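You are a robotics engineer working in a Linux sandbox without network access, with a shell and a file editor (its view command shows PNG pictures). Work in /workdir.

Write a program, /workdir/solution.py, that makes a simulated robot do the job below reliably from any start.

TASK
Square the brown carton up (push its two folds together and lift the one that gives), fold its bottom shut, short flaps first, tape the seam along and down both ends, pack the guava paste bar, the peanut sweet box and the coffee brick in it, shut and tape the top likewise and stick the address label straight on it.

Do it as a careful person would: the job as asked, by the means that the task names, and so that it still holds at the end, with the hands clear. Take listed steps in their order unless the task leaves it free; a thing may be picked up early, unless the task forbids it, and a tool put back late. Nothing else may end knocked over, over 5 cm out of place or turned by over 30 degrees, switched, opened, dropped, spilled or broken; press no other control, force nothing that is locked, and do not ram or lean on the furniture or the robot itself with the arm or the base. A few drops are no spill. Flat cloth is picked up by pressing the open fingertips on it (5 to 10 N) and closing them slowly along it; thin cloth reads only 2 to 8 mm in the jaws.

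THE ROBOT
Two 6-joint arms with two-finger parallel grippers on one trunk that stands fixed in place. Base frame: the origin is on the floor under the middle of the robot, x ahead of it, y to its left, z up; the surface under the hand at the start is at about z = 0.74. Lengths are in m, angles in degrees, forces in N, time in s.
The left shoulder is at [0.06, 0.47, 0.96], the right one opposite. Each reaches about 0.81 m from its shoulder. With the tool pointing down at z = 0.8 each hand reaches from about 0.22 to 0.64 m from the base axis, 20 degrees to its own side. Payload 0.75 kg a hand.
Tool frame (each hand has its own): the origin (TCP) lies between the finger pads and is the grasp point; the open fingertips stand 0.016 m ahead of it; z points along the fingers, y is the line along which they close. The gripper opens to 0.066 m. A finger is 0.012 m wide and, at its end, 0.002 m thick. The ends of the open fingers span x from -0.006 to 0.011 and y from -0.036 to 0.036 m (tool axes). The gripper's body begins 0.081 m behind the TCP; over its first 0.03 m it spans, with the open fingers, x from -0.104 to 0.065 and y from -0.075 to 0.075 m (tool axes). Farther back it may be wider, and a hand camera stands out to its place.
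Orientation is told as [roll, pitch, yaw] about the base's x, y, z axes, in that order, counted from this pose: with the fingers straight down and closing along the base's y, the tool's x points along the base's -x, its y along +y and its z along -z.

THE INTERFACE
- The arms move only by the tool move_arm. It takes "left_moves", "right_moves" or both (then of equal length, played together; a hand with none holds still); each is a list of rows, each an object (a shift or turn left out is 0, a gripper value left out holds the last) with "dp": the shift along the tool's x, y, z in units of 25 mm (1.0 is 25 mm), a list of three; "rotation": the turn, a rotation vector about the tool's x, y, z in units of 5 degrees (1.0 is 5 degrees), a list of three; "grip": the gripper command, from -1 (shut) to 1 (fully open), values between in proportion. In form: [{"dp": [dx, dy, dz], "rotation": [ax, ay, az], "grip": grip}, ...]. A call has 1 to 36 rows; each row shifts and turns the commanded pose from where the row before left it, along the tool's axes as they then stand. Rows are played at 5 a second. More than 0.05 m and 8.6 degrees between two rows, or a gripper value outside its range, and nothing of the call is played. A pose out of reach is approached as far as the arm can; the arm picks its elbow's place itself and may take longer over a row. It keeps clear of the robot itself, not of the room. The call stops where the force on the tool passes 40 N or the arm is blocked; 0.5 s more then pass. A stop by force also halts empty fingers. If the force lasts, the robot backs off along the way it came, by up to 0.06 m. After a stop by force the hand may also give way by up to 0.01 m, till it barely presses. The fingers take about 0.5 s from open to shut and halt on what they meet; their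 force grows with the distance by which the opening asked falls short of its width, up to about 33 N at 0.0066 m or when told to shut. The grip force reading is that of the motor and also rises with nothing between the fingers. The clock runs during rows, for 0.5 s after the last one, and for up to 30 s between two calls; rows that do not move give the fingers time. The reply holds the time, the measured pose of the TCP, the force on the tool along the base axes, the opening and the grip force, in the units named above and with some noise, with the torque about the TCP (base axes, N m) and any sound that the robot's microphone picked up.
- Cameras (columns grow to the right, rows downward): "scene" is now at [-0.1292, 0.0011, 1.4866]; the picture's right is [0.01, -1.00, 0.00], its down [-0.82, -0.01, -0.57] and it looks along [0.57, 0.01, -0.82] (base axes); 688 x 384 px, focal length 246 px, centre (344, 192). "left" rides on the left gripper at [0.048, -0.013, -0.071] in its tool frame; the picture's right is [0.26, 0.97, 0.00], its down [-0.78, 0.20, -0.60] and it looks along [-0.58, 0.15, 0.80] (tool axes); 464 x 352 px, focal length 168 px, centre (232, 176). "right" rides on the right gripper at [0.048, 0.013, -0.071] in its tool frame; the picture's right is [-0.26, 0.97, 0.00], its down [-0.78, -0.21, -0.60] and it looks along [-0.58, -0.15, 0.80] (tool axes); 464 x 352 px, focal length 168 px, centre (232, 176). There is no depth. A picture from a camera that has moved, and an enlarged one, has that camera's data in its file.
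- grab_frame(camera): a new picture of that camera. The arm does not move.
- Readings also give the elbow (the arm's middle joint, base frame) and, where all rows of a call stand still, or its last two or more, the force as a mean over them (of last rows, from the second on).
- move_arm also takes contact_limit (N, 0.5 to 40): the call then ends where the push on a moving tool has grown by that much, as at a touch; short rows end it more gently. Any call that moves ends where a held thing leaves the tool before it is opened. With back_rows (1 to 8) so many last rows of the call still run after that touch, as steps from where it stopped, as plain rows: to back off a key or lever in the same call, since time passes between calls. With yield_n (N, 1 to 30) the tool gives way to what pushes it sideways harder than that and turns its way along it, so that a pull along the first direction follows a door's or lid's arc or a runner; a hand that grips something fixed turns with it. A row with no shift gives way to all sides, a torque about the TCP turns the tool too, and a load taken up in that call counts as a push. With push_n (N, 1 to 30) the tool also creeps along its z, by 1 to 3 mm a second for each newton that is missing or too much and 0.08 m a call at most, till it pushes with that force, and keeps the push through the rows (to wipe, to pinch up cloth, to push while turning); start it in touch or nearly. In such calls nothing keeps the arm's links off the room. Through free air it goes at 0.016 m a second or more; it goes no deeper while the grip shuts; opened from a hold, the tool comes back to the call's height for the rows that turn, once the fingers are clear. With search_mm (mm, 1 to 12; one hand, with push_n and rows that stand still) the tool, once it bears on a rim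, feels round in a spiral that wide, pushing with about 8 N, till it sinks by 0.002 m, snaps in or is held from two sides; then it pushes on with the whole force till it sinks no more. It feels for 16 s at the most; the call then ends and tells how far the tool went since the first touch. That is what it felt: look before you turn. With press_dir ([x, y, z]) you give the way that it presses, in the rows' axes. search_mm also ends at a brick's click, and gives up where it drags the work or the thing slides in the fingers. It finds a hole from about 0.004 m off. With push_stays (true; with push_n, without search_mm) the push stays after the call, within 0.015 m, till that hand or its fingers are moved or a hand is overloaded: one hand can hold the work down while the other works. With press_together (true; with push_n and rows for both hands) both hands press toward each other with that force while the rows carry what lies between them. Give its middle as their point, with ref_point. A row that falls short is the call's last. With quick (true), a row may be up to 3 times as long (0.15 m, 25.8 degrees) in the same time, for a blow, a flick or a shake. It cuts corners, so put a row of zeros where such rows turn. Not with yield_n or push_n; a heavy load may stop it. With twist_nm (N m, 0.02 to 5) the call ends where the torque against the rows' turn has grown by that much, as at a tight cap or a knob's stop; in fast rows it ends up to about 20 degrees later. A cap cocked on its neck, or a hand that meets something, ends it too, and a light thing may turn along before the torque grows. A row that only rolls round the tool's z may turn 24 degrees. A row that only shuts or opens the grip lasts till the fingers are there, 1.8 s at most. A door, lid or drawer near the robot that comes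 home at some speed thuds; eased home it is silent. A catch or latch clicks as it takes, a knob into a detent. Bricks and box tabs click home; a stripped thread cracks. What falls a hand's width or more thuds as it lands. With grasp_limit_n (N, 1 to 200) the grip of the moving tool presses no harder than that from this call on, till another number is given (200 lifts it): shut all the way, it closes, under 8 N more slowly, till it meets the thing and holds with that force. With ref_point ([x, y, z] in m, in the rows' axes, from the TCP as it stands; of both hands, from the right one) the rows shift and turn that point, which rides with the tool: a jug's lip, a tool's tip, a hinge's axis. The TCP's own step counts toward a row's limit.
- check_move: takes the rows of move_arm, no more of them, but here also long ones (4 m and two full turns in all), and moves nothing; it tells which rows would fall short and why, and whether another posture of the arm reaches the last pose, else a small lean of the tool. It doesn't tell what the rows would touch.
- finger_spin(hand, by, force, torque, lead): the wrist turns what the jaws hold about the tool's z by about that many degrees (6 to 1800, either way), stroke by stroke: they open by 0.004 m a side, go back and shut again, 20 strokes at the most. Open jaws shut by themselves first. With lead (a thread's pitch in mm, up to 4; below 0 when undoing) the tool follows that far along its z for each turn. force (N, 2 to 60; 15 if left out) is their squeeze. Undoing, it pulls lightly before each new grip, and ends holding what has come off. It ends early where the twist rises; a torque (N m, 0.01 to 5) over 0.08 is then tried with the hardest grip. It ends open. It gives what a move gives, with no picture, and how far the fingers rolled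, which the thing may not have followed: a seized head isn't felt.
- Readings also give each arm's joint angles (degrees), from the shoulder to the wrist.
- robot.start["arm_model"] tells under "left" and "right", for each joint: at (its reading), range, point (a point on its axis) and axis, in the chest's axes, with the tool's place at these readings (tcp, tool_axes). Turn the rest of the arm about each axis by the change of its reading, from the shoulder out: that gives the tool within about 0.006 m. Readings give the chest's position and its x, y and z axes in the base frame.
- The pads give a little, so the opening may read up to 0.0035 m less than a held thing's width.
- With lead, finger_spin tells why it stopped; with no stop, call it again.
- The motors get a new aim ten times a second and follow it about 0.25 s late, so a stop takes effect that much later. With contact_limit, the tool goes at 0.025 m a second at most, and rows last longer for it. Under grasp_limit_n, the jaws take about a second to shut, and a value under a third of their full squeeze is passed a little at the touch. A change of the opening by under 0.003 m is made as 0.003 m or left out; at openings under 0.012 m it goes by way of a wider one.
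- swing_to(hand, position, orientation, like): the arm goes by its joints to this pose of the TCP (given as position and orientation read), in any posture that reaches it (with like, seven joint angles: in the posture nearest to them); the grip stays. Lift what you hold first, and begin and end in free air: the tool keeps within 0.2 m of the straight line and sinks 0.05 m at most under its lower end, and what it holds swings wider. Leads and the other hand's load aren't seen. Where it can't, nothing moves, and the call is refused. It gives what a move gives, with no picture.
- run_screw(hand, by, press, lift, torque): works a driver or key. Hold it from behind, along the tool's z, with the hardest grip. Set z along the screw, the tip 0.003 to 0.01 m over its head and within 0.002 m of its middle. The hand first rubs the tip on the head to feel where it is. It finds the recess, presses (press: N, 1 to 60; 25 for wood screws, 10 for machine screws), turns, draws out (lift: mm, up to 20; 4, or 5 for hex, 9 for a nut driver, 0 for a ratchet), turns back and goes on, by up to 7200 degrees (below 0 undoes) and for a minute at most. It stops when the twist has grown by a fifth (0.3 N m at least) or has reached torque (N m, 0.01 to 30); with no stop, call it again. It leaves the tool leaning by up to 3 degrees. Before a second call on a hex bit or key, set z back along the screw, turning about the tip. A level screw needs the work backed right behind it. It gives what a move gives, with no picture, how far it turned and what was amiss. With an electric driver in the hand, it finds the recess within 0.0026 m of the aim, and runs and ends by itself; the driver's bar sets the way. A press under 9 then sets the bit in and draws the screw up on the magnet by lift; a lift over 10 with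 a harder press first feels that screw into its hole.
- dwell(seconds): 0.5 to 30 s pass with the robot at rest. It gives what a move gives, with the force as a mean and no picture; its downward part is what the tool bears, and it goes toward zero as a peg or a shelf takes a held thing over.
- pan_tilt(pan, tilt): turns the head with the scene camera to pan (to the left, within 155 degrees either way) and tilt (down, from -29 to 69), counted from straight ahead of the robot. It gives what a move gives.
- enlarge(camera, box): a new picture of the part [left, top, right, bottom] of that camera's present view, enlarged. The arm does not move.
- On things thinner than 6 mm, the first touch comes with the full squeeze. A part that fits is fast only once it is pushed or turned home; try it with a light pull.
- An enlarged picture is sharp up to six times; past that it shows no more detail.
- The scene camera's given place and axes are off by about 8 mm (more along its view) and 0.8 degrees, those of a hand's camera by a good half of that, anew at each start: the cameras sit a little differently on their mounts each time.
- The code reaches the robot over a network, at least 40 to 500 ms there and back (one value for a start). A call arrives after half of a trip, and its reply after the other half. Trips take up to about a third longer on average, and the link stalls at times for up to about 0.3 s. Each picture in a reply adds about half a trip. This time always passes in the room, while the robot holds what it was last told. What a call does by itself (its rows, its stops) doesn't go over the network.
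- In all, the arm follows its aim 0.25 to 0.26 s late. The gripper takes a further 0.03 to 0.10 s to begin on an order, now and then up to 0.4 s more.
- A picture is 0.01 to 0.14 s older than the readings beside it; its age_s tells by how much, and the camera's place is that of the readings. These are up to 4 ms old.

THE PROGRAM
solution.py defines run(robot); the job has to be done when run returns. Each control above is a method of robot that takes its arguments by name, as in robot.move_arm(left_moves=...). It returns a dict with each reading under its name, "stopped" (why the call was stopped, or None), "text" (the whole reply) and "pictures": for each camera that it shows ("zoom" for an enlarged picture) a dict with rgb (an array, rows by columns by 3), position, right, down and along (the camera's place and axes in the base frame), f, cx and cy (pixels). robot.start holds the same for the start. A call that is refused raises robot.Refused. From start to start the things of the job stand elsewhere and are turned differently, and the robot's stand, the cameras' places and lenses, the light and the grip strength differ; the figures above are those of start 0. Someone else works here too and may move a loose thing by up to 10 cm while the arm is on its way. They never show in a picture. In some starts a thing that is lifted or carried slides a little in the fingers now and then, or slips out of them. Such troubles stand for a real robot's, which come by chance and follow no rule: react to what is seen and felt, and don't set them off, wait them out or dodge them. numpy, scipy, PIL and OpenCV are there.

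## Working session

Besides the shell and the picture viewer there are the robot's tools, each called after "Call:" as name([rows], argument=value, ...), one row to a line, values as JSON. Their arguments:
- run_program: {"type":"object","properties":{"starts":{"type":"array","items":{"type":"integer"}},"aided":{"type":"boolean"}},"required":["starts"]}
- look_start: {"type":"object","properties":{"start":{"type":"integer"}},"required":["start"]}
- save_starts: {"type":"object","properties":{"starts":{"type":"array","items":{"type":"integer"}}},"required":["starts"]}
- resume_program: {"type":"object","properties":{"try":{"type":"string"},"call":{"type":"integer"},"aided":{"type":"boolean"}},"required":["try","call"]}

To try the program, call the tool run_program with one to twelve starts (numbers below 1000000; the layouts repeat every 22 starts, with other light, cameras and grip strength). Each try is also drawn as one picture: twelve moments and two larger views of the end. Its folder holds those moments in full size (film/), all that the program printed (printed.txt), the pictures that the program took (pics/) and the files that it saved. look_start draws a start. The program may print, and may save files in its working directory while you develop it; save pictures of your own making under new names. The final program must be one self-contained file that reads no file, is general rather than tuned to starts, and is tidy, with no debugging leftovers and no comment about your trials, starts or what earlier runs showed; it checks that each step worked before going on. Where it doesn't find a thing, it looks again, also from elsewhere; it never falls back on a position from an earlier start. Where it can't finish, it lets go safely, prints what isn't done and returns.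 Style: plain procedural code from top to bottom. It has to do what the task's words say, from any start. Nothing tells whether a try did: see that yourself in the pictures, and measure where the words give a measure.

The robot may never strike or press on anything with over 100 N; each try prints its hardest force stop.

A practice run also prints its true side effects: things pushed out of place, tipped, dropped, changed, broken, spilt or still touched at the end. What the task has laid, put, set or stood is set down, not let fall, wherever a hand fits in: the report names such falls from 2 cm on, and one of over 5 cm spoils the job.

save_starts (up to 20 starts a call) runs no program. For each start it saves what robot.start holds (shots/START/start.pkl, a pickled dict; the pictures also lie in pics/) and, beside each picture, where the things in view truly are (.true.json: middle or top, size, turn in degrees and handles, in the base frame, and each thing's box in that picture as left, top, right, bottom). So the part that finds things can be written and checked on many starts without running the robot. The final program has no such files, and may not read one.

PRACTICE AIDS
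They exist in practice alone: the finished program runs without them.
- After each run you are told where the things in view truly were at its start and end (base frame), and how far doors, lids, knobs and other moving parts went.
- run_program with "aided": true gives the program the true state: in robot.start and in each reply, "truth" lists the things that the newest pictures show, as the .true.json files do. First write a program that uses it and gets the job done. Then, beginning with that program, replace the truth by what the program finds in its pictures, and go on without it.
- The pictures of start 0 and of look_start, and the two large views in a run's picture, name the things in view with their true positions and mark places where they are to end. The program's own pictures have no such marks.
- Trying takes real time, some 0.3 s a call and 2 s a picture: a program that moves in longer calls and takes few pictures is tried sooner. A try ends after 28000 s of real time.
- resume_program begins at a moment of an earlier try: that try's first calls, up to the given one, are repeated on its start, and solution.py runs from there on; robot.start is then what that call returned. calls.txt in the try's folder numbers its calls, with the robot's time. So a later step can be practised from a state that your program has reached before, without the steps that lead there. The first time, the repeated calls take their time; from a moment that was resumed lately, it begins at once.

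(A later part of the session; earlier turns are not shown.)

View /workdir/shots/0/pics/000_scene.png

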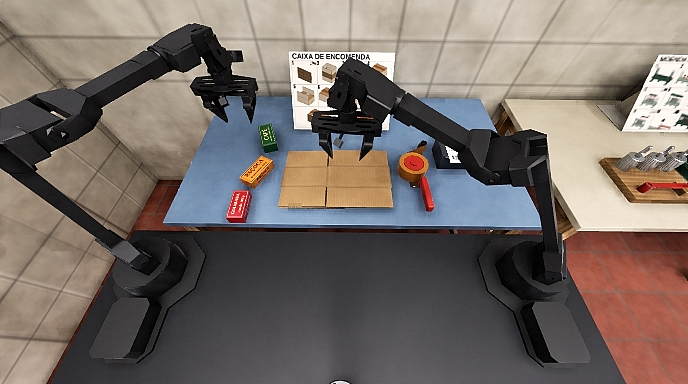

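```bash
cd /workdir; python3 -c "
import json,pickle
for s in range(20):
    seen={}
    for c in ['scene','left','right']:
        for t in json.load(open(f'shots/{s}/pics/000_{c}.true.json'))['things']:
            seen.setdefault(t['name'],t)
    d=pickle.load(open(f'shots/{s}/start.pkl','rb'))
    print('== start',s, d['left_position'],d['right_position'],d['chest position'],d['head pan, tilt'],d['pictures']['scene']['f'],d['pictures']['left']['f'])
    for n,t in seen.items():
        if 'flap' in n: continue
        print('   ',n,{k:v for k,v in t.items() if k not in('name','box','moves','shut_open','tilt')})
"
python3 -c "
from PIL import Image
ims=[Image.open(f'/workdir/shots/{s}/pics/000_scene.png').crop((130,30,560,260)) for s in range(20)]
W=Image.new('RGB',(430*4,230*5))
for i,im in enumerate(ims): W.paste(im,((i%4)*430,(i//4)*230))
W.save('/tmp/m.png')"
```

```text
== start 0 [0.4127, 0.2888, 1.0543] [0.2887, -0.0116, 1.0472] [0.0001, 0.0, 0.9601] [0.8, 55.3] 245.7 167.9
    guava paste bar {'centre': [0.307, 0.355, 0.759], 'size': [0.11, 0.055, 0.038], 'yaw': 1.0, 'foot_top_z': [0.74, 0.778]}
    brown carton inside {'top': [0.405, 0.11, 0.828], 'size': [0.228, 0.158], 'yaw': -90.0}
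    peanut sweet box {'centre': [0.461, 0.325, 0.759], 'size': [0.125, 0.056, 0.038], 'yaw': -27.0, 'foot_top_z': [0.74, 0.778]}
    coffee brick {'centre': [0.645, 0.319, 0.761], 'size': [0.13, 0.057, 0.042], 'yaw': 19.0, 'foot_top_z': [0.74, 0.782]}
    address label {'centre': [0.525, -0.43, 0.815], 'size': [0.076, 0.114, 0.0], 'yaw': -90.0, 'foot_top_z': [0.814, 0.816]}
    brown carton left wall {'centre': [0.45, 0.145, 0.749], 'axis': [-1.0, 0.0, 0.0], 'pivot': [0.45, 0.06, 0.75], 'now': 2.0}
    brown carton back wall {'centre': [0.45, -0.06, 0.752], 'axis': [-1.0, 0.0, 0.0], 'pivot': [0.45, -0.18, 0.75], 'now': 178.0}
    red tape gun {'centre': [0.449, -0.276, 0.769], 'size': [0.307, 0.125, 0.058], 'yaw': 2.0, 'foot_top_z': [0.74, 0.798], 'handles': [[0.356, -0.297, 0.769]]}
== start 1 [0.3975, 0.3006, 0.9988] [0.2804, -0.0679, 1.0793] [0.0002, -0.0001, 0.96] [-16.8, 54.4] 233.0 167.9
    brown carton {'centre': [0.5, 0.06, 0.742], 'size': [0.24, 0.101, 0.004], 'yaw': -90.0, 'foot_top_z': [0.74, 0.743]}
    guava paste bar {'centre': [0.355, 0.343, 0.759], 'size': [0.11, 0.055, 0.038], 'yaw': 89.0, 'foot_top_z': [0.74, 0.778]}
    brown carton inside {'top': [0.455, 0.06, 0.828], 'size': [0.228, 0.158], 'yaw': -90.0}
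    peanut sweet box {'centre': [0.623, 0.376, 0.759], 'size': [0.125, 0.056, 0.038], 'yaw': -100.0, 'foot_top_z': [0.74, 0.778]}
    coffee brick {'centre': [0.682, 0.245, 0.761], 'size': [0.13, 0.057, 0.042], 'yaw': 6.0, 'foot_top_z': [0.74, 0.782]}
    address label {'centre': [0.575, -0.48, 0.815], 'size': [0.076, 0.114, 0.0], 'yaw': -90.0, 'foot_top_z': [0.814, 0.816]}
    brown carton left wall {'centre': [0.5, 0.095, 0.749], 'axis': [-1.0, 0.0, 0.0], 'pivot': [0.5, 0.01, 0.75], 'now': 2.0}
    brown carton back wall {'centre': [0.5, -0.11, 0.752], 'axis': [-1.0, 0.0, 0.0], 'pivot': [0.5, -0.23, 0.75], 'now': 178.0}
== start 2 [0.412, 0.3665, 1.0105] [0.3522, 0.0021, 0.951] [0.0001, 0.0, 0.96] [8.2, 50.7] 306.5 167.9
    brown carton {'centre': [0.357, 0.129, 0.742], 'size': [0.24, 0.101, 0.004], 'yaw': -83.0, 'foot_top_z': [0.74, 0.743]}
    guava paste bar {'centre': [0.324, 0.401, 0.759], 'size': [0.11, 0.055, 0.038], 'yaw': 149.0, 'foot_top_z': [0.74, 0.778]}
    brown carton inside {'top': [0.313, 0.124, 0.828], 'size': [0.228, 0.158], 'yaw': -83.0}
    peanut sweet box {'centre': [0.45, 0.343, 0.759], 'size': [0.125, 0.056, 0.038], 'yaw': -88.0, 'foot_top_z': [0.74, 0.778]}
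    coffee brick {'centre': [0.685, 0.3, 0.761], 'size': [0.13, 0.057, 0.042], 'yaw': 19.0, 'foot_top_z': [0.74, 0.782]}
    address label {'centre': [0.424, -0.438, 0.815], 'size': [0.076, 0.114, 0.0], 'yaw': -117.0, 'foot_top_z': [0.814, 0.816]}
    brown carton back wall {'centre': [0.378, -0.039, 0.752], 'axis': [-0.99, -0.12, 0.0], 'pivot': [0.392, -0.158, 0.75], 'now': 178.0}
    brown carton left wall {'centre': [0.353, 0.164, 0.749], 'axis': [-0.99, -0.12, 0.0], 'pivot': [0.363, 0.08, 0.75], 'now': 2.0}
    red tape gun {'centre': [0.434, -0.256, 0.769], 'size': [0.307, 0.125, 0.058], 'yaw': -5.0, 'foot_top_z': [0.74, 0.798], 'handles': [[0.34, -0.265, 0.769]]}
    leaflet {'centre': [0.74, -0.115, 0.873], 'size': [0.42, 0.193, 0.265], 'yaw': -94.0, 'foot_top_z': [0.74, 1.005]}
== start 3 [0.3694, 0.3428, 1.0042] [0.3515, -0.0217, 1.007] [-0.0001, 0.0001, 0.96] [-1.0, 39.9] 250.9 167.9
    brown carton {'centre': [0.436, 0.11, 0.742], 'size': [0.24, 0.101, 0.004], 'yaw': -96.0, 'foot_top_z': [0.74, 0.743]}
    guava paste bar {'centre': [0.385, 0.406, 0.759], 'size': [0.11, 0.055, 0.038], 'yaw': 57.0, 'foot_top_z': [0.74, 0.778]}
    brown carton inside {'top': [0.391, 0.114, 0.828], 'size': [0.228, 0.158], 'yaw': -96.0}
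    peanut sweet box {'centre': [0.532, 0.4, 0.759], 'size': [0.125, 0.056, 0.038], 'yaw': -79.0, 'foot_top_z': [0.74, 0.778]}
    coffee brick {'centre': [0.676, 0.302, 0.761], 'size': [0.13, 0.057, 0.042], 'yaw': 1.0, 'foot_top_z': [0.74, 0.782]}
    address label {'centre': [0.487, -0.466, 0.815], 'size': [0.076, 0.114, 0.0], 'yaw': -85.0, 'foot_top_z': [0.814, 0.816]}
    brown carton back wall {'centre': [0.418, -0.059, 0.752], 'axis': [-0.99, 0.1, 0.0], 'pivot': [0.406, -0.179, 0.75], 'now': 178.0}
    brown carton left wall {'centre': [0.439, 0.145, 0.749], 'axis': [-0.99, 0.1, 0.0], 'pivot': [0.431, 0.06, 0.75], 'now': 2.0}
    red tape gun {'centre': [0.556, -0.304, 0.769], 'size': [0.307, 0.125, 0.058], 'yaw': 4.0, 'foot_top_z': [0.74, 0.798], 'handles': [[0.464, -0.328, 0.769]]}
== start 4 [0.3675, 0.3688, 1.0561] [0.2879, -0.0179, 1.0407] [0.0, -0.0002, 0.96] [-3.8, 56.6] 267.8 167.9
    guava paste bar {'centre': [0.325, 0.411, 0.759], 'size': [0.11, 0.055, 0.038], 'yaw': 55.0, 'foot_top_z': [0.74, 0.778]}
    brown carton inside {'top': [0.389, 0.145, 0.828], 'size': [0.228, 0.158], 'yaw': -94.0}
    peanut sweet box {'centre': [0.444, 0.364, 0.759], 'size': [0.125, 0.056, 0.038], 'yaw': -106.0, 'foot_top_z': [0.74, 0.778]}
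    coffee brick {'centre': [0.563, 0.363, 0.761], 'size': [0.13, 0.057, 0.042], 'yaw': 105.0, 'foot_top_z': [0.74, 0.782]}
    address label {'centre': [0.525, -0.43, 0.815], 'size': [0.076, 0.114, 0.0], 'yaw': -90.0, 'foot_top_z': [0.814, 0.816]}
    brown carton back wall {'centre': [0.422, -0.027, 0.752], 'axis': [-1.0, 0.06, 0.0], 'pivot': [0.414, -0.147, 0.75], 'now': 178.0}
    brown carton left wall {'centre': [0.435, 0.177, 0.749], 'axis': [-1.0, 0.06, 0.0], 'pivot': [0.43, 0.093, 0.75], 'now': 2.0}
    red tape gun {'centre': [0.449, -0.276, 0.769], 'size': [0.307, 0.125, 0.058], 'yaw': 2.0, 'foot_top_z': [0.74, 0.798], 'handles': [[0.356, -0.297, 0.769]]}
== start 5 [0.4121, 0.3634, 1.0008] [0.2879, -0.024, 1.0818] [0.0, -0.0001, 0.96] [1.5, 42.6] 248.6 167.9
    brown carton {'centre': [0.386, 0.149, 0.742], 'size': [0.24, 0.101, 0.004], 'yaw': -90.0, 'foot_top_z': [0.74, 0.743]}
    guava paste bar {'centre': [0.328, 0.419, 0.759], 'size': [0.11, 0.055, 0.038], 'yaw': 126.0, 'foot_top_z': [0.74, 0.778]}
    brown carton inside {'top': [0.342, 0.149, 0.828], 'size': [0.228, 0.158], 'yaw': -90.0}
    peanut sweet box {'centre': [0.555, 0.333, 0.759], 'size': [0.125, 0.056, 0.038], 'yaw': -58.0, 'foot_top_z': [0.74, 0.778]}
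    coffee brick {'centre': [0.679, 0.294, 0.761], 'size': [0.13, 0.057, 0.042], 'yaw': -110.0, 'foot_top_z': [0.74, 0.782]}
    address label {'centre': [0.41, -0.486, 0.815], 'size': [0.076, 0.114, 0.0], 'yaw': -89.0, 'foot_top_z': [0.814, 0.816]}
    brown carton left wall {'centre': [0.386, 0.184, 0.749], 'axis': [-1.0, -0.01, 0.0], 'pivot': [0.387, 0.099, 0.75], 'now': 2.0}
    brown carton back wall {'centre': [0.387, -0.021, 0.752], 'axis': [-1.0, -0.01, 0.0], 'pivot': [0.388, -0.141, 0.75], 'now': 178.0}
== start 6 [0.3671, 0.309, 1.0098] [0.2846, -0.0417, 1.0393] [-0.0001, -0.0002, 0.9599] [5.3, 45.6] 319.2 167.9
    brown carton {'centre': [0.461, 0.108, 0.742], 'size': [0.24, 0.101, 0.004], 'yaw': -82.0, 'foot_top_z': [0.74, 0.743]}
    guava paste bar {'centre': [0.322, 0.361, 0.759], 'size': [0.11, 0.055, 0.038], 'yaw': 90.0, 'foot_top_z': [0.74, 0.778]}
    brown carton inside {'top': [0.417, 0.102, 0.828], 'size': [0.228, 0.158], 'yaw': -82.0}
    peanut sweet box {'centre': [0.41, 0.406, 0.759], 'size': [0.125, 0.056, 0.038], 'yaw': 96.0, 'foot_top_z': [0.74, 0.778]}
    coffee brick {'centre': [0.54, 0.374, 0.761], 'size': [0.13, 0.057, 0.042], 'yaw': 62.0, 'foot_top_z': [0.74, 0.782]}
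    address label {'centre': [0.533, -0.461, 0.815], 'size': [0.076, 0.114, 0.0], 'yaw': -83.0, 'foot_top_z': [0.814, 0.816]}
    brown carton left wall {'centre': [0.456, 0.143, 0.749], 'axis': [-0.99, -0.14, 0.0], 'pivot': [0.468, 0.059, 0.75], 'now': 2.0}
    brown carton back wall {'centre': [0.485, -0.06, 0.752], 'axis': [-0.99, -0.14, 0.0], 'pivot': [0.502, -0.179, 0.75], 'now': 178.0}
    red tape gun {'centre': [0.485, -0.266, 0.769], 'size': [0.307, 0.125, 0.058], 'yaw': -11.0, 'foot_top_z': [0.74, 0.798], 'handles': [[0.39, -0.265, 0.769]]}
== start 7 [0.3921, 0.4241, 0.9805] [0.3509, -0.0291, 0.9784] [0.0, 0.0001, 0.9598] [12.4, 40.2] 260.6 167.9
    brown carton {'centre': [0.45, 0.095, 0.742], 'size': [0.24, 0.101, 0.004], 'yaw': -83.0, 'foot_top_z': [0.74, 0.743]}
    guava paste bar {'centre': [0.316, 0.414, 0.759], 'size': [0.11, 0.055, 0.038], 'yaw': 84.0, 'foot_top_z': [0.74, 0.778]}
    brown carton inside {'top': [0.406, 0.09, 0.828], 'size': [0.228, 0.158], 'yaw': -83.0}
    peanut sweet box {'centre': [0.42, 0.452, 0.759], 'size': [0.125, 0.056, 0.038], 'yaw': 100.0, 'foot_top_z': [0.74, 0.778]}
    coffee brick {'centre': [0.518, 0.393, 0.761], 'size': [0.13, 0.057, 0.042], 'yaw': -95.0, 'foot_top_z': [0.74, 0.782]}
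    address label {'centre': [0.484, -0.43, 0.815], 'size': [0.076, 0.114, 0.0], 'yaw': -83.0, 'foot_top_z': [0.814, 0.816]}
    brown carton back wall {'centre': [0.47, -0.074, 0.752], 'axis': [-0.99, -0.12, 0.0], 'pivot': [0.484, -0.193, 0.75], 'now': 178.0}
    brown carton left wall {'centre': [0.446, 0.13, 0.749], 'axis': [-0.99, -0.12, 0.0], 'pivot': [0.456, 0.045, 0.75], 'now': 2.0}
    red tape gun {'centre': [0.496, -0.256, 0.769], 'size': [0.307, 0.125, 0.058], 'yaw': -5.0, 'foot_top_z': [0.74, 0.798], 'handles': [[0.401, -0.265, 0.769]]}
    leaflet {'centre': [0.742, 0.103, 0.873], 'size': [0.42, 0.193, 0.265], 'yaw': -82.0, 'foot_top_z': [0.74, 1.005]}
== start 8 [0.3596, 0.3583, 1.0081] [0.3476, -0.0559, 0.9994] [0.0, -0.0002, 0.96] [-6.4, 48.1] 234.5 167.9
    guava paste bar {'centre': [0.333, 0.36, 0.759], 'size': [0.11, 0.055, 0.038], 'yaw': 71.0, 'foot_top_z': [0.74, 0.778]}
    brown carton inside {'top': [0.431, 0.159, 0.828], 'size': [0.228, 0.158], 'yaw': -94.0}
    peanut sweet box {'centre': [0.588, 0.356, 0.759], 'size': [0.125, 0.056, 0.038], 'yaw': 13.0, 'foot_top_z': [0.74, 0.778]}
    coffee brick {'centre': [0.45, 0.427, 0.761], 'size': [0.13, 0.057, 0.042], 'yaw': -115.0, 'foot_top_z': [0.74, 0.782]}
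    address label {'centre': [0.508, -0.48, 0.815], 'size': [0.076, 0.114, 0.0], 'yaw': -55.0, 'foot_top_z': [0.814, 0.816]}
    brown carton back wall {'centre': [0.462, -0.014, 0.752], 'axis': [-1.0, 0.07, 0.0], 'pivot': [0.454, -0.134, 0.75], 'now': 178.0}
    brown carton left wall {'centre': [0.478, 0.19, 0.749], 'axis': [-1.0, 0.07, 0.0], 'pivot': [0.471, 0.106, 0.75], 'now': 2.0}
    red tape gun {'centre': [0.503, -0.261, 0.769], 'size': [0.307, 0.125, 0.058], 'yaw': 1.0, 'foot_top_z': [0.74, 0.798], 'handles': [[0.41, -0.279, 0.769]]}
== start 9 [0.3281, 0.2595, 1.0637] [0.3441, -0.0751, 1.02] [-0.0001, -0.0003, 0.96] [10.0, 49.6] 278.0 167.9
    guava paste bar {'centre': [0.417, 0.5, 0.759], 'size': [0.11, 0.055, 0.038], 'yaw': 121.0, 'foot_top_z': [0.74, 0.778]}
    brown carton inside {'top': [0.443, 0.081, 0.828], 'size': [0.228, 0.158], 'yaw': -89.0}
    peanut sweet box {'centre': [0.413, 0.354, 0.759], 'size': [0.125, 0.056, 0.038], 'yaw': 125.0, 'foot_top_z': [0.74, 0.778]}
    coffee brick {'centre': [0.624, 0.364, 0.761], 'size': [0.13, 0.057, 0.042], 'yaw': 2.0, 'foot_top_z': [0.74, 0.782]}
    address label {'centre': [0.45, -0.482, 0.815], 'size': [0.076, 0.114, 0.0], 'yaw': -89.0, 'foot_top_z': [0.814, 0.816]}
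    brown carton back wall {'centre': [0.491, -0.088, 0.752], 'axis': [-1.0, -0.02, 0.0], 'pivot': [0.494, -0.208, 0.75], 'now': 178.0}
    brown carton left wall {'centre': [0.487, 0.117, 0.749], 'axis': [-1.0, -0.02, 0.0], 'pivot': [0.489, 0.032, 0.75], 'now': 2.0}
    red tape gun {'centre': [0.507, -0.276, 0.769], 'size': [0.307, 0.125, 0.058], 'yaw': 10.0, 'foot_top_z': [0.74, 0.798], 'handles': [[0.418, -0.31, 0.769]]}
== start 10 [0.3905, 0.3366, 1.0488] [0.2884, -0.0038, 1.0346] [-0.0001, -0.0001, 0.96] [-5.3, 58.1] 237.0 167.9
    brown carton {'centre': [0.367, 0.118, 0.742], 'size': [0.24, 0.101, 0.004], 'yaw': -64.0, 'foot_top_z': [0.74, 0.743]}
    guava paste bar {'centre': [0.294, 0.388, 0.759], 'size': [0.11, 0.055, 0.038], 'yaw': 45.0, 'foot_top_z': [0.74, 0.778]}
    brown carton inside {'top': [0.327, 0.099, 0.828], 'size': [0.228, 0.158], 'yaw': -64.0}
    peanut sweet box {'centre': [0.406, 0.364, 0.759], 'size': [0.125, 0.056, 0.038], 'yaw': -98.0, 'foot_top_z': [0.74, 0.778]}
    coffee brick {'centre': [0.606, 0.372, 0.761], 'size': [0.13, 0.057, 0.042], 'yaw': 27.0, 'foot_top_z': [0.74, 0.782]}
    address label {'centre': [0.601, -0.431, 0.815], 'size': [0.076, 0.114, 0.0], 'yaw': -90.0, 'foot_top_z': [0.814, 0.816]}
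    brown carton back wall {'centre': [0.443, -0.034, 0.752], 'axis': [-0.89, -0.45, 0.0], 'pivot': [0.496, -0.141, 0.75], 'now': 178.0}
    brown carton left wall {'centre': [0.351, 0.15, 0.749], 'axis': [-0.89, -0.45, 0.0], 'pivot': [0.389, 0.074, 0.75], 'now': 2.0}
    red tape gun {'centre': [0.383, -0.267, 0.769], 'size': [0.307, 0.125, 0.058], 'yaw': -6.0, 'foot_top_z': [0.74, 0.798], 'handles': [[0.289, -0.275, 0.769]]}
== start 11 [0.3737, 0.2386, 1.0047] [0.2858, -0.041, 1.0719] [-0.0, 0.0001, 0.9601] [-12.8, 49.2] 253.4 167.9
    guava paste bar {'centre': [0.347, 0.32, 0.759], 'size': [0.11, 0.055, 0.038], 'yaw': -57.0, 'foot_top_z': [0.74, 0.778]}
    brown carton inside {'top': [0.394, 0.102, 0.828], 'size': [0.228, 0.158], 'yaw': -99.0}
    peanut sweet box {'centre': [0.452, 0.329, 0.759], 'size': [0.125, 0.056, 0.038], 'yaw': 97.0, 'foot_top_z': [0.74, 0.778]}
    coffee brick {'centre': [0.564, 0.356, 0.761], 'size': [0.13, 0.057, 0.042], 'yaw': -80.0, 'foot_top_z': [0.74, 0.782]}
    address label {'centre': [0.635, -0.432, 0.815], 'size': [0.076, 0.114, 0.0], 'yaw': -101.0, 'foot_top_z': [0.814, 0.816]}
    brown carton left wall {'centre': [0.444, 0.129, 0.749], 'axis': [-0.99, 0.16, 0.0], 'pivot': [0.43, 0.045, 0.75], 'now': 2.0}
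    brown carton back wall {'centre': [0.411, -0.073, 0.752], 'axis': [-0.99, 0.16, 0.0], 'pivot': [0.391, -0.192, 0.75], 'now': 178.0}
    leaflet {'centre': [0.723, 0.114, 0.873], 'size': [0.42, 0.193, 0.265], 'yaw': -89.0, 'foot_top_z': [0.74, 1.005]}
    red tape gun {'centre': [0.427, -0.281, 0.769], 'size': [0.307, 0.125, 0.058], 'yaw': 2.0, 'foot_top_z': [0.74, 0.798], 'handles': [[0.335, -0.301, 0.769]]}
== start 12 [0.3938, 0.2897, 1.0386] [0.2882, -0.0204, 1.0691] [0.0, -0.0001, 0.9599] [-11.4, 43.7] 249.0 167.9
    guava paste bar {'centre': [0.324, 0.396, 0.759], 'size': [0.11, 0.055, 0.038], 'yaw': -70.0, 'foot_top_z': [0.74, 0.778]}
    brown carton inside {'top': [0.422, 0.143, 0.828], 'size': [0.228, 0.158], 'yaw': -115.0}
    peanut sweet box {'centre': [0.518, 0.358, 0.759], 'size': [0.125, 0.056, 0.038], 'yaw': -118.0, 'foot_top_z': [0.74, 0.778]}
    coffee brick {'centre': [0.649, 0.38, 0.761], 'size': [0.13, 0.057, 0.042], 'yaw': 68.0, 'foot_top_z': [0.74, 0.782]}
    address label {'centre': [0.481, -0.452, 0.815], 'size': [0.076, 0.114, 0.0], 'yaw': -85.0, 'foot_top_z': [0.814, 0.816]}
    brown carton left wall {'centre': [0.477, 0.156, 0.749], 'axis': [-0.91, 0.42, 0.0], 'pivot': [0.441, 0.079, 0.75], 'now': 2.0}
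    brown carton back wall {'centre': [0.39, -0.03, 0.752], 'axis': [-0.91, 0.42, 0.0], 'pivot': [0.34, -0.139, 0.75], 'now': 178.0}
    leaflet {'centre': [0.72, 0.053, 0.873], 'size': [0.42, 0.193, 0.265], 'yaw': -96.0, 'foot_top_z': [0.74, 1.005]}
== start 13 [0.4235, 0.4194, 0.9897] [0.3519, -0.0191, 0.9862] [0.0001, 0.0, 0.9598] [6.7, 50.7] 236.8 167.9
    brown carton {'centre': [0.45, 0.11, 0.742], 'size': [0.24, 0.101, 0.004], 'yaw': -90.0, 'foot_top_z': [0.74, 0.743]}
    guava paste bar {'centre': [0.297, 0.402, 0.759], 'size': [0.11, 0.055, 0.038], 'yaw': 87.0, 'foot_top_z': [0.74, 0.778]}
    brown carton inside {'top': [0.405, 0.11, 0.828], 'size': [0.228, 0.158], 'yaw': -90.0}
    peanut sweet box {'centre': [0.451, 0.366, 0.759], 'size': [0.125, 0.056, 0.038], 'yaw': -149.0, 'foot_top_z': [0.74, 0.778]}
    coffee brick {'centre': [0.603, 0.367, 0.761], 'size': [0.13, 0.057, 0.042], 'yaw': -43.0, 'foot_top_z': [0.74, 0.782]}
    address label {'centre': [0.525, -0.43, 0.815], 'size': [0.076, 0.114, 0.0], 'yaw': -90.0, 'foot_top_z': [0.814, 0.816]}
    brown carton back wall {'centre': [0.45, -0.06, 0.752], 'axis': [-1.0, 0.0, 0.0], 'pivot': [0.45, -0.18, 0.75], 'now': 178.0}
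    brown carton left wall {'centre': [0.45, 0.145, 0.749], 'axis': [-1.0, 0.0, 0.0], 'pivot': [0.45, 0.06, 0.75], 'now': 2.0}
    red tape gun {'centre': [0.449, -0.276, 0.769], 'size': [0.307, 0.125, 0.058], 'yaw': 2.0, 'foot_top_z': [0.74, 0.798], 'handles': [[0.356, -0.297, 0.769]]}
== start 14 [0.3792, 0.3111, 1.0242] [0.3488, -0.0544, 0.9817] [0.0, 0.0, 0.9602] [-8.0, 45.6] 287.3 167.9
    guava paste bar {'centre': [0.367, 0.407, 0.759], 'size': [0.11, 0.055, 0.038], 'yaw': 110.0, 'foot_top_z': [0.74, 0.778]}
    brown carton inside {'top': [0.426, 0.087, 0.828], 'size': [0.228, 0.158], 'yaw': -97.0}
    peanut sweet box {'centre': [0.501, 0.428, 0.759], 'size': [0.125, 0.056, 0.038], 'yaw': 81.0, 'foot_top_z': [0.74, 0.778]}
    coffee brick {'centre': [0.641, 0.323, 0.761], 'size': [0.13, 0.057, 0.042], 'yaw': -129.0, 'foot_top_z': [0.74, 0.782]}
    address label {'centre': [0.456, -0.474, 0.815], 'size': [0.076, 0.114, 0.0], 'yaw': -66.0, 'foot_top_z': [0.814, 0.816]}
    brown carton back wall {'centre': [0.45, -0.087, 0.752], 'axis': [-0.99, 0.12, 0.0], 'pivot': [0.435, -0.206, 0.75], 'now': 178.0}
    brown carton left wall {'centre': [0.475, 0.117, 0.749], 'axis': [-0.99, 0.12, 0.0], 'pivot': [0.464, 0.032, 0.75], 'now': 2.0}
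    red tape gun {'centre': [0.592, -0.272, 0.769], 'size': [0.307, 0.125, 0.058], 'yaw': -6.0, 'foot_top_z': [0.74, 0.798], 'handles': [[0.497, -0.279, 0.769]]}
== start 15 [0.3668, 0.3537, 1.0497] [0.35, -0.0385, 0.9872] [0.0001, -0.0001, 0.9601] [0.4, 47.6] 278.3 167.9
    brown carton {'centre': [0.45, 0.11, 0.742], 'size': [0.24, 0.101, 0.004], 'yaw': -90.0, 'foot_top_z': [0.74, 0.743]}
    guava paste bar {'centre': [0.323, 0.377, 0.759], 'size': [0.11, 0.055, 0.038], 'yaw': 45.0, 'foot_top_z': [0.74, 0.778]}
    brown carton inside {'top': [0.405, 0.11, 0.828], 'size': [0.228, 0.158], 'yaw': -90.0}
    peanut sweet box {'centre': [0.44, 0.335, 0.759], 'size': [0.125, 0.056, 0.038], 'yaw': -94.0, 'foot_top_z': [0.74, 0.778]}
    coffee brick {'centre': [0.635, 0.339, 0.761], 'size': [0.13, 0.057, 0.042], 'yaw': -147.0, 'foot_top_z': [0.74, 0.782]}
    address label {'centre': [0.525, -0.43, 0.815], 'size': [0.076, 0.114, 0.0], 'yaw': -90.0, 'foot_top_z': [0.814, 0.816]}
    brown carton back wall {'centre': [0.45, -0.06, 0.752], 'axis': [-1.0, 0.0, 0.0], 'pivot': [0.45, -0.18, 0.75], 'now': 178.0}
    brown carton left wall {'centre': [0.45, 0.145, 0.749], 'axis': [-1.0, 0.0, 0.0], 'pivot': [0.45, 0.06, 0.75], 'now': 2.0}
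    red tape gun {'centre': [0.449, -0.276, 0.769], 'size': [0.307, 0.125, 0.058], 'yaw': 2.0, 'foot_top_z': [0.74, 0.798], 'handles': [[0.356, -0.297, 0.769]]}
== start 16 [0.375, 0.3756, 0.9761] [0.3525, 0.0011, 0.9789] [0.0001, -0.0, 0.96] [9.2, 55.1] 257.4 167.9
    brown carton {'centre': [0.439, 0.136, 0.742], 'size': [0.24, 0.101, 0.004], 'yaw': -76.0, 'foot_top_z': [0.74, 0.743]}
    guava paste bar {'centre': [0.328, 0.4, 0.759], 'size': [0.11, 0.055, 0.038], 'yaw': 175.0, 'foot_top_z': [0.74, 0.778]}
    brown carton inside {'top': [0.396, 0.125, 0.828], 'size': [0.228, 0.158], 'yaw': -76.0}
    peanut sweet box {'centre': [0.47, 0.376, 0.759], 'size': [0.125, 0.056, 0.038], 'yaw': -97.0, 'foot_top_z': [0.74, 0.778]}
    coffee brick {'centre': [0.618, 0.403, 0.761], 'size': [0.13, 0.057, 0.042], 'yaw': -21.0, 'foot_top_z': [0.74, 0.782]}
    address label {'centre': [0.487, -0.432, 0.815], 'size': [0.076, 0.114, 0.0], 'yaw': -88.0, 'foot_top_z': [0.814, 0.816]}
    brown carton back wall {'centre': [0.481, -0.028, 0.752], 'axis': [-0.97, -0.25, 0.0], 'pivot': [0.511, -0.144, 0.75], 'now': 178.0}
    brown carton left wall {'centre': [0.43, 0.17, 0.749], 'axis': [-0.97, -0.25, 0.0], 'pivot': [0.451, 0.088, 0.75], 'now': 2.0}
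    red tape gun {'centre': [0.519, -0.255, 0.769], 'size': [0.307, 0.125, 0.058], 'yaw': 5.0, 'foot_top_z': [0.74, 0.798], 'handles': [[0.427, -0.28, 0.769]]}
== start 17 [0.3684, 0.1969, 1.0063] [0.3428, -0.082, 1.014] [0.0, 0.0, 0.9599] [10.8, 48.4] 277.1 167.9
    guava paste bar {'centre': [0.387, 0.344, 0.759], 'size': [0.11, 0.055, 0.038], 'yaw': -101.0, 'foot_top_z': [0.74, 0.778]}
    brown carton inside {'top': [0.399, 0.023, 0.828], 'size': [0.228, 0.158], 'yaw': -77.0}
    peanut sweet box {'centre': [0.527, 0.366, 0.759], 'size': [0.125, 0.056, 0.038], 'yaw': -174.0, 'foot_top_z': [0.74, 0.778]}
    coffee brick {'centre': [0.678, 0.248, 0.761], 'size': [0.13, 0.057, 0.042], 'yaw': 118.0, 'foot_top_z': [0.74, 0.782]}
    address label {'centre': [0.654, -0.488, 0.815], 'size': [0.076, 0.114, 0.0], 'yaw': -122.0, 'foot_top_z': [0.814, 0.816]}
    brown carton left wall {'centre': [0.434, 0.068, 0.749], 'axis': [-0.97, -0.23, 0.0], 'pivot': [0.454, -0.015, 0.75], 'now': 2.0}
    brown carton back wall {'centre': [0.481, -0.132, 0.752], 'axis': [-0.97, -0.23, 0.0], 'pivot': [0.508, -0.249, 0.75], 'now': 178.0}
    red tape gun {'centre': [0.535, -0.296, 0.769], 'size': [0.307, 0.125, 0.058], 'yaw': -8.0, 'foot_top_z': [0.74, 0.798], 'handles': [[0.44, -0.3, 0.769]]}
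== start 18 [0.3595, 0.2127, 0.99] [0.3433, -0.0789, 1.01] [0.0001, -0.0001, 0.9601] [9.8, 40.7] 265.3 167.9
    guava paste bar {'centre': [0.41, 0.29, 0.759], 'size': [0.11, 0.055, 0.038], 'yaw': -177.0, 'foot_top_z': [0.74, 0.778]}
    brown carton inside {'top': [0.379, 0.059, 0.828], 'size': [0.228, 0.158], 'yaw': -92.0}
    peanut sweet box {'centre': [0.601, 0.38, 0.759], 'size': [0.125, 0.056, 0.038], 'yaw': 136.0, 'foot_top_z': [0.74, 0.778]}
    coffee brick {'centre': [0.697, 0.156, 0.761], 'size': [0.13, 0.057, 0.042], 'yaw': -80.0, 'foot_top_z': [0.74, 0.782]}
    address label {'centre': [0.548, -0.488, 0.815], 'size': [0.076, 0.114, 0.0], 'yaw': -121.0, 'foot_top_z': [0.814, 0.816]}
    brown carton back wall {'centre': [0.417, -0.112, 0.752], 'axis': [-1.0, 0.04, 0.0], 'pivot': [0.413, -0.232, 0.75], 'now': 178.0}
    brown carton left wall {'centre': [0.425, 0.093, 0.749], 'axis': [-1.0, 0.04, 0.0], 'pivot': [0.422, 0.008, 0.75], 'now': 2.0}
    red tape gun {'centre': [0.485, -0.306, 0.769], 'size': [0.307, 0.125, 0.058], 'yaw': 6.0, 'foot_top_z': [0.74, 0.798], 'handles': [[0.394, -0.333, 0.769]]}
== start 19 [0.4389, 0.3732, 1.0218] [0.3488, -0.0478, 1.0078] [-0.0001, -0.0001, 0.96] [-0.5, 51.9] 318.3 167.9
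    brown carton {'centre': [0.484, 0.077, 0.742], 'size': [0.24, 0.101, 0.004], 'yaw': -90.0, 'foot_top_z': [0.74, 0.743]}
    guava paste bar {'centre': [0.407, 0.328, 0.759], 'size': [0.11, 0.055, 0.038], 'yaw': 85.0, 'foot_top_z': [0.74, 0.778]}
    brown carton inside {'top': [0.439, 0.077, 0.828], 'size': [0.228, 0.158], 'yaw': -90.0}
    peanut sweet box {'centre': [0.533, 0.393, 0.759], 'size': [0.125, 0.056, 0.038], 'yaw': 80.0, 'foot_top_z': [0.74, 0.778]}
    coffee brick {'centre': [0.669, 0.314, 0.761], 'size': [0.13, 0.057, 0.042], 'yaw': 0.0, 'foot_top_z': [0.74, 0.782]}
    address label {'centre': [0.608, -0.496, 0.815], 'size': [0.076, 0.114, 0.0], 'yaw': -87.0, 'foot_top_z': [0.814, 0.816]}
    brown carton back wall {'centre': [0.484, -0.093, 0.752], 'axis': [-1.0, 0.0, 0.0], 'pivot': [0.485, -0.213, 0.75], 'now': 178.0}
    brown carton left wall {'centre': [0.484, 0.112, 0.749], 'axis': [-1.0, 0.0, 0.0], 'pivot': [0.484, 0.027, 0.75], 'now': 2.0}
    red tape gun {'centre': [0.514, -0.317, 0.769], 'size': [0.307, 0.125, 0.058], 'yaw': 12.0, 'foot_top_z': [0.74, 0.798], 'handles': [[0.427, -0.354, 0.769]]}
```

View /tmp/m.png

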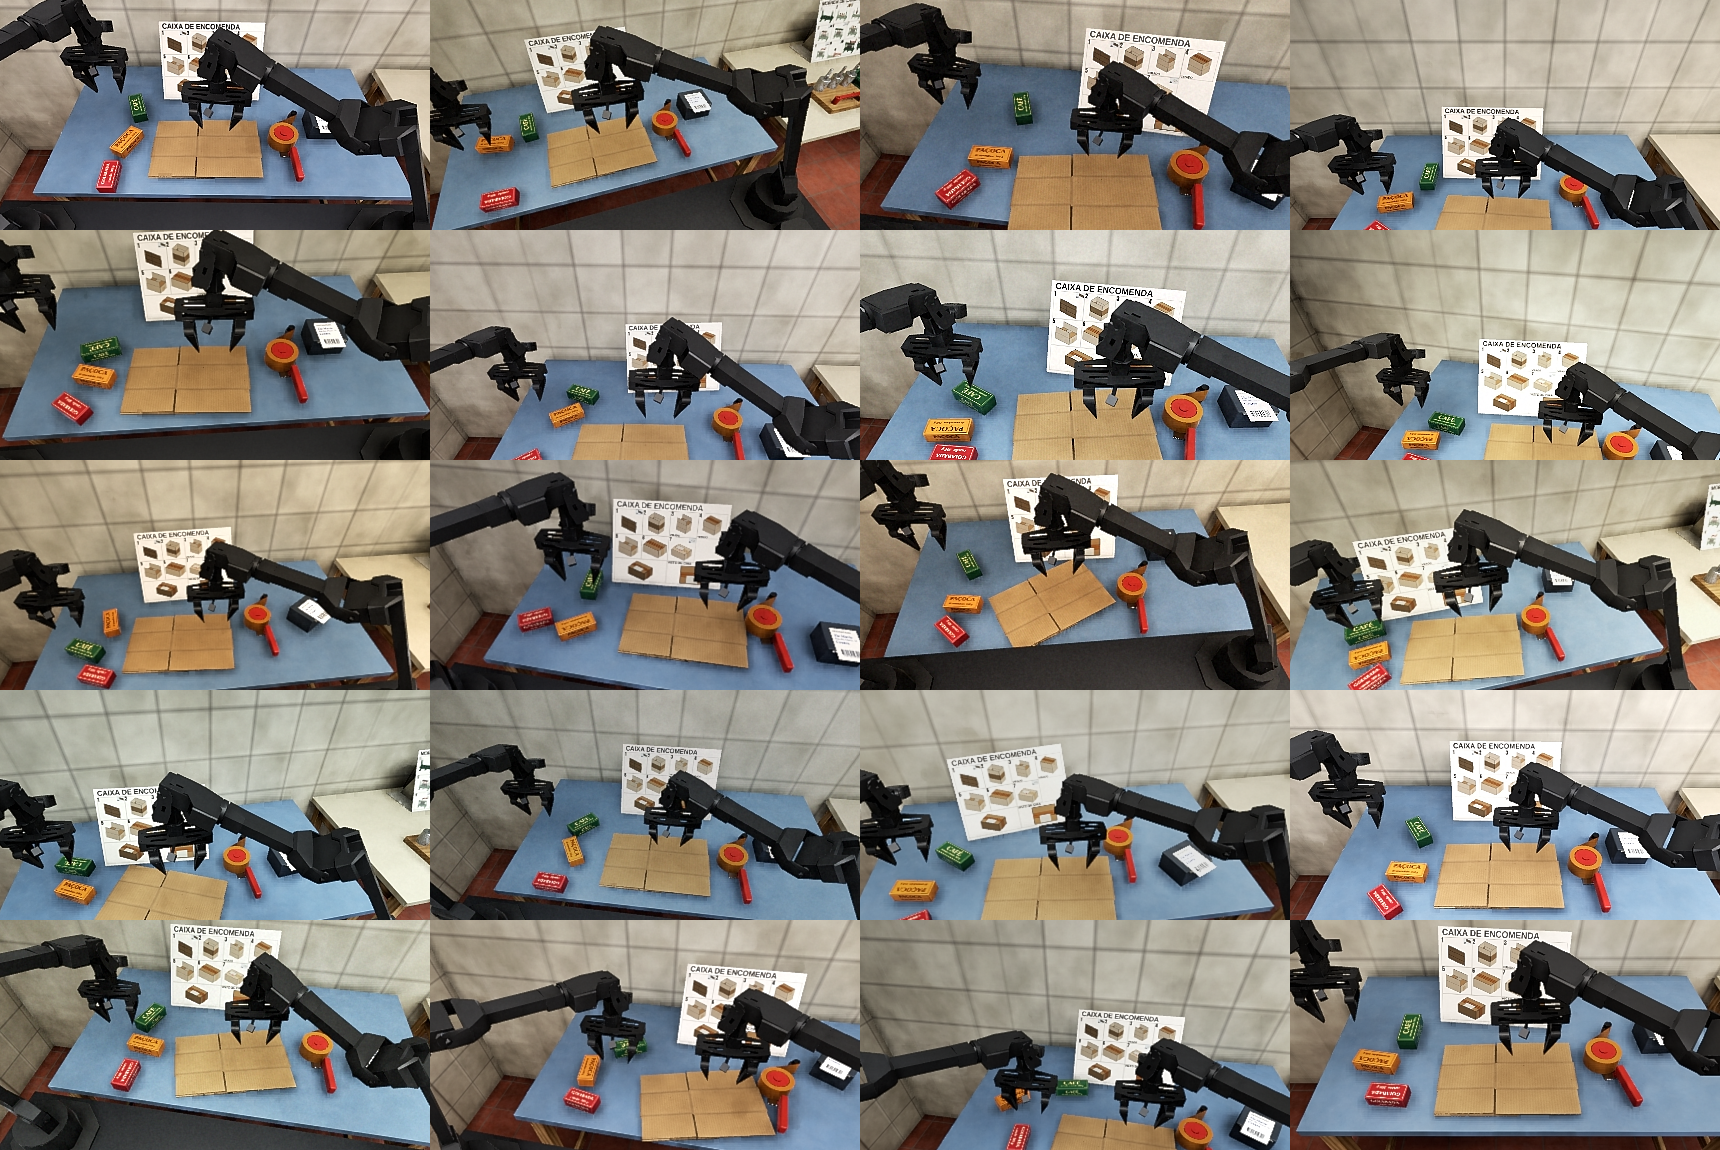

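```bash
mkdir -p /workdir/dev && cd /workdir/dev && cat > lib0.py <<'EOF'
import numpy as np, cv2, time, json
from scipy.spatial.transform import Rotation as Rot
np.set_printoptions(precision=4, suppress=True, linewidth=160)
DOWN = np.diag([-1.0, 1.0, -1.0])
def rpy2R(o): return Rot.from_euler('xyz', o, degrees=True).as_matrix() @ DOWN
def R2rpy(R): return Rot.from_matrix(R @ DOWN.T).as_euler('xyz', degrees=True)
def pose(r, h): return np.array(r[h+'_position']), rpy2R(r[h+'_orientation'])
def rows_to(p0, R0, p1, R1, n=None, grip=None, step=0.04, ang=7.0):
    rv = Rot.from_matrix(R0.T @ R1).as_rotvec()
    if n is None:
        n = int(max(1, np.ceil(np.linalg.norm(p1-p0)/step), np.ceil(np.degrees(np.linalg.norm(rv))/ang)))
    rows = []; R = R0
    for i in range(n):
        row = {'dp': list(R.T @ (p1-p0)/n/0.025), 'rotation': list(np.degrees(rv)/n/5)}
        if grip is not None: row['grip'] = grip
        rows.append(row); R = R @ Rot.from_rotvec(rv/n).as_matrix()
    return rows
EOF
cat > e1.py <<'EOF'
def run(robot):
    r = robot.start
    print(r.keys())
    print(r.get('truth'))
    pl, Rl = pose(r,'left'); pr, Rr = pose(r,'right')
    r = robot.move_arm(left_moves=rows_to(pl,Rl,np.array([0.35,0.55,1.05]),DOWN,n=16), right_moves=rows_to(pr,Rr,np.array([0.30,-0.62,1.1]),DOWN,n=16))
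    print(r['text']); print(r.keys(), r['pictures'].keys())
    for i in range(3):
        r = robot.move_arm(left_moves=[{}],right_moves=[{}]); print(r['left_position'],r['right_position'],r['clock'])
    r = robot.pan_tilt(pan=0,tilt=45); print(r['text'], r['pictures'].keys())
    r = robot.grab_frame(camera='scene'); print(r['text'])
    P = r['pictures']['scene']
    def box(p,w):
        d=np.array(p)-P['position']; z=d@P['along']; u=P['cx']+P['f']*(d@P['right'])/z; v=P['cy']+P['f']*(d@P['down'])/z
        return [int(u-w),int(v-w*0.56),int(u+w),int(v+w*0.56)]
    for p,w in [([0.72,0.02,0.87],85),([0.45,-0.276,0.77],70),([0.525,-0.43,0.8],57),([0.45,0.02,0.75],85),([0.46,0.33,0.76],100)]:
        r = robot.enlarge(camera='scene', box=box(p,w)); print(r['text'], {k:(v if k!='rgb' else v.shape) for k,v in r['pictures']['zoom'].items()})
    # hand camera near gun
    pr,Rr = pose(r,'right') if 'right_position' in r else (np.array([0.30,-0.62,1.1]),DOWN)
    for p,o in [([0.40,-0.28,0.90],[0,20,0]),([0.52,-0.27,0.87],[0,25,0]),([0.5,-0.43,0.92],[0,20,0]),([0.50,-0.14,0.86],[0,-20,-90]),([0.48,0.0,0.95],[0,-40,0])]:
        r = robot.move_arm(right_moves=rows_to(pr,Rr,np.array(p),rpy2R(o))); print(p,o,r['text'])
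        pr,Rr = pose(r,'right')
        robot.enlarge(camera='right', box=[116,0,348,176])
EOF
cat lib0.py e1.py > ../solution.py
```

```text
(no output)
```

Call:
run_program(starts=[0], aided=true)

```text
start 0: the program ran to its end; ended at 23 s after 21 calls; force stops 0; side effects: none; picture: runs/002_start0/film.png
truly, at the start (base frame, m): guava paste bar middle [0.307, 0.355, 0.759], turned 1.0 degrees; brown carton inside top [0.405, 0.11, 0.828], turned -90.0 degrees; peanut sweet box middle [0.461, 0.325, 0.759], turned -27.0 degrees; coffee brick middle [0.645, 0.319, 0.761], turned 19.0 degrees; address label middle [0.525, -0.43, 0.815], turned -90.0 degrees; brown carton back bottom flap middle [0.356, -0.06, 0.752], turned to 0.0 degrees (shut 90.0, open 0.0); brown carton front bottom flap middle [0.356, 0.11, 0.742], turned to 0.0 degrees (shut 90.0, open 0.0); brown carton left wall middle [0.45, 0.145, 0.749], turned to 2.0 degrees (shut 90.0, open 0.0); brown carton left bottom flap middle [0.36, 0.145, 0.749], turned to 0.0 degrees (shut 90.0, open 0.0); brown carton back wall middle [0.45, -0.06, 0.752], turned to 178.0 degrees (shut 90.0, open 0.0); brown carton left top flap middle [0.54, 0.145, 0.749], turned to 0.0 degrees (shut 90.0, open 0.0); brown carton front top flap middle [0.544, 0.11, 0.742], turned to 0.0 degrees (shut 90.0, open 0.0); brown carton back top flap middle [0.544, -0.06, 0.752], turned to 0.0 degrees (shut 90.0, open 0.0); red tape gun middle [0.449, -0.276, 0.769], turned 2.0 degrees
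truly, at the end (base frame, m): guava paste bar middle [0.307, 0.355, 0.759], turned 1.0 degrees; brown carton inside top [0.405, 0.11, 0.828], turned -90.0 degrees; peanut sweet box middle [0.461, 0.325, 0.759], turned -27.0 degrees; coffee brick middle [0.645, 0.319, 0.761], turned 19.0 degrees; address label middle [0.525, -0.43, 0.815], turned -90.0 degrees; brown carton back wall middle [0.45, -0.06, 0.752], turned to 178.0 degrees (shut 90.0, open 0.0); brown carton back top flap middle [0.544, -0.06, 0.752], turned to 0.0 degrees (shut 90.0, open 0.0); brown carton front top flap middle [0.544, 0.11, 0.742], turned to 0.0 degrees (shut 90.0, open 0.0); brown carton back bottom flap middle [0.356, -0.06, 0.752], turned to 0.0 degrees (shut 90.0, open 0.0); brown carton left wall middle [0.45, 0.145, 0.749], turned to 2.0 degrees (shut 90.0, open 0.0); brown carton left top flap middle [0.54, 0.145, 0.749], turned to 0.0 degrees (shut 90.0, open 0.0); brown carton front bottom flap middle [0.356, 0.11, 0.742], turned to 0.0 degrees (shut 90.0, open 0.0); brown carton left bottom flap middle [0.36, 0.145, 0.749], turned to 0.0 degrees (shut 90.0, open 0.0); red tape gun middle [0.449, -0.276, 0.769], turned 2.0 degrees; leaflet middle [0.819, 0.01, 0.873], turned -90.0 degrees
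truly, parts that move: brown carton back bottom flap turns from 90 (shut) to 0 (open) degrees: 0 at the start, 0 to 0 on the way, 0 at the end; brown carton front bottom flap turns from 90 (shut) to 0 (open) degrees: 0 at the start, 0 to 0 on the way, 0 at the end; brown carton left wall turns from 90 (shut) to 0 (open) degrees: 2 at the start, 2 to 2 on the way, 2 at the end; brown carton left bottom flap turns from 90 (shut) to 0 (open) degrees: 0 at the start, 0 to 0 on the way, 0 at the end; brown carton back wall turns from 90 (shut) to 0 (open) degrees: 178 at the start, 178 to 178 on the way, 178 at the end; brown carton left top flap turns from 90 (shut) to 0 (open) degrees: 0 at the start, 0 to 0 on the way, 0 at the end; brown carton front top flap turns from 90 (shut) to 0 (open) degrees: 0 at the start, 0 to 0 on the way, 0 at the end; brown carton back top flap turns from 90 (shut) to 0 (open) degrees: 0 at the start, 0 to 0 on the way, 0 at the end
 1.0, 0.0], [0.0, 0.0, 1.0]]
head pan, tilt: [0.0, 45.1]
[0.5, -0.43, 0.92] [0, 20, 0] clock: 15.4
left_position: [0.3513, 0.5496, 1.0475]
left_orientation: [-0.7, 0.2, 0.0]
left_force: [3.2, 0.8, 1.2]
left_moment: [0.03, 0.14, 0.03]
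left_gripper_width: 0.066
left_grip_force: 0.0
left_joint angles: [-15.7, -10.4, 0.0, 104.0, 0.7, 86.9, -15.8]
left_elbow: [0.0639, 0.471, 1.2663]
right_position: [0.4985, -0.4286, 0.9087]
right_orientation: [0.1, 21.5, -0.6]
right_force: [13.5, 0.5, -1.0]
right_moment: [0.08, 0.2, -0.02]
right_gripper_width: 0.066
right_grip_force: 0.1
right_joint angles: [4.5, 35.5, 0.0, 69.0, 2.0, 96.9, 5.0]
right_elbow: [0.2822, -0.452, 1.17]
right joints allow a turn about the tool's z of: [170.0, -180.0]
chest position: [0.0001, 0.0, 0.9601]
chest axes: [[1.0, 0.0, 0.0], [0.0, 1.0, 0.0], [0.0, 0.0, 1.0]]
head pan, tilt: [0.0, 45.1]
[0.5, -0.14, 0.86] [0, -20, -90] clock: 19.1
left_position: [0.3512, 0.5496, 1.0476]
left_orientation: [-0.8, 0.2, 0.0]
left_force: [2.4, 0.7, 1.6]
left_moment: [0.04, 0.12, 0.01]
left_gripper_width: 0.066
left_grip_force: 0.1
left_joint angles: [-15.7, -10.5, 0.0, 104.0, 0.7, 86.9, -15.8]
left_elbow: [0.0639, 0.471, 1.2663]
right_position: [0.4975, -0.1393, 0.8691]
right_orientation: [1.2, -19.8, -89.4]
right_force: [-11.1, -10.6, -0.5]
right_moment: [0.16, -0.01, 0.02]
right_gripper_width: 0.066
right_grip_force: 0.0
right_joint angles: [42.6, 59.1, 0.0, 32.0, -15.7, 101.1, 130.4]
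right_elbow: [0.2719, -0.2751, 1.063]
right joints allow a turn about the tool's z of: [40.0, -300.0]
chest position: [0.0001, 0.0, 0.9601]
chest axes: [[1.0, 0.0, 0.0], [0.0, 1.0, 0.0], [0.0, 0.0, 1.0]]
head pan, tilt: [0.0, 45.1]
[0.48, 0.0, 0.95] [0, -40, 0] clock: 22.7
left_position: [0.3511, 0.5495, 1.0476]
left_orientation: [-0.8, 0.2, 0.0]
left_force: [3.4, 1.4, 0.7]
left_moment: [0.01, 0.06, 0.02]
left_gripper_width: 0.066
left_grip_force: 0.0
left_joint angles: [-15.7, -10.5, 0.0, 104.1, 0.7, 86.9, -15.8]
left_elbow: [0.0639, 0.471, 1.2663]
right_position: [0.4833, -0.0025, 0.931]
right_orientation: [-2.3, -39.6, 0.2]
right_force: [8.5, 15.9, -0.5]
right_moment: [-0.08, 0.17, -0.13]
right_gripper_width: 0.066
right_grip_force: 0.0
right_joint angles: [58.1, 47.6, 0.0, 48.9, -37.4, 67.1, 68.5]
right_elbow: [0.1981, -0.2478, 1.1189]
right joints allow a turn about the tool's z of: [100.0, -240.0]
chest position: [0.0001, 0.0, 0.9601]
chest axes: [[1.0, 0.0, 0.0], [0.0, 1.0, 0.0], [0.0, 0.0, 1.0]]
head pan, tilt: [0.0, 45.1]
```

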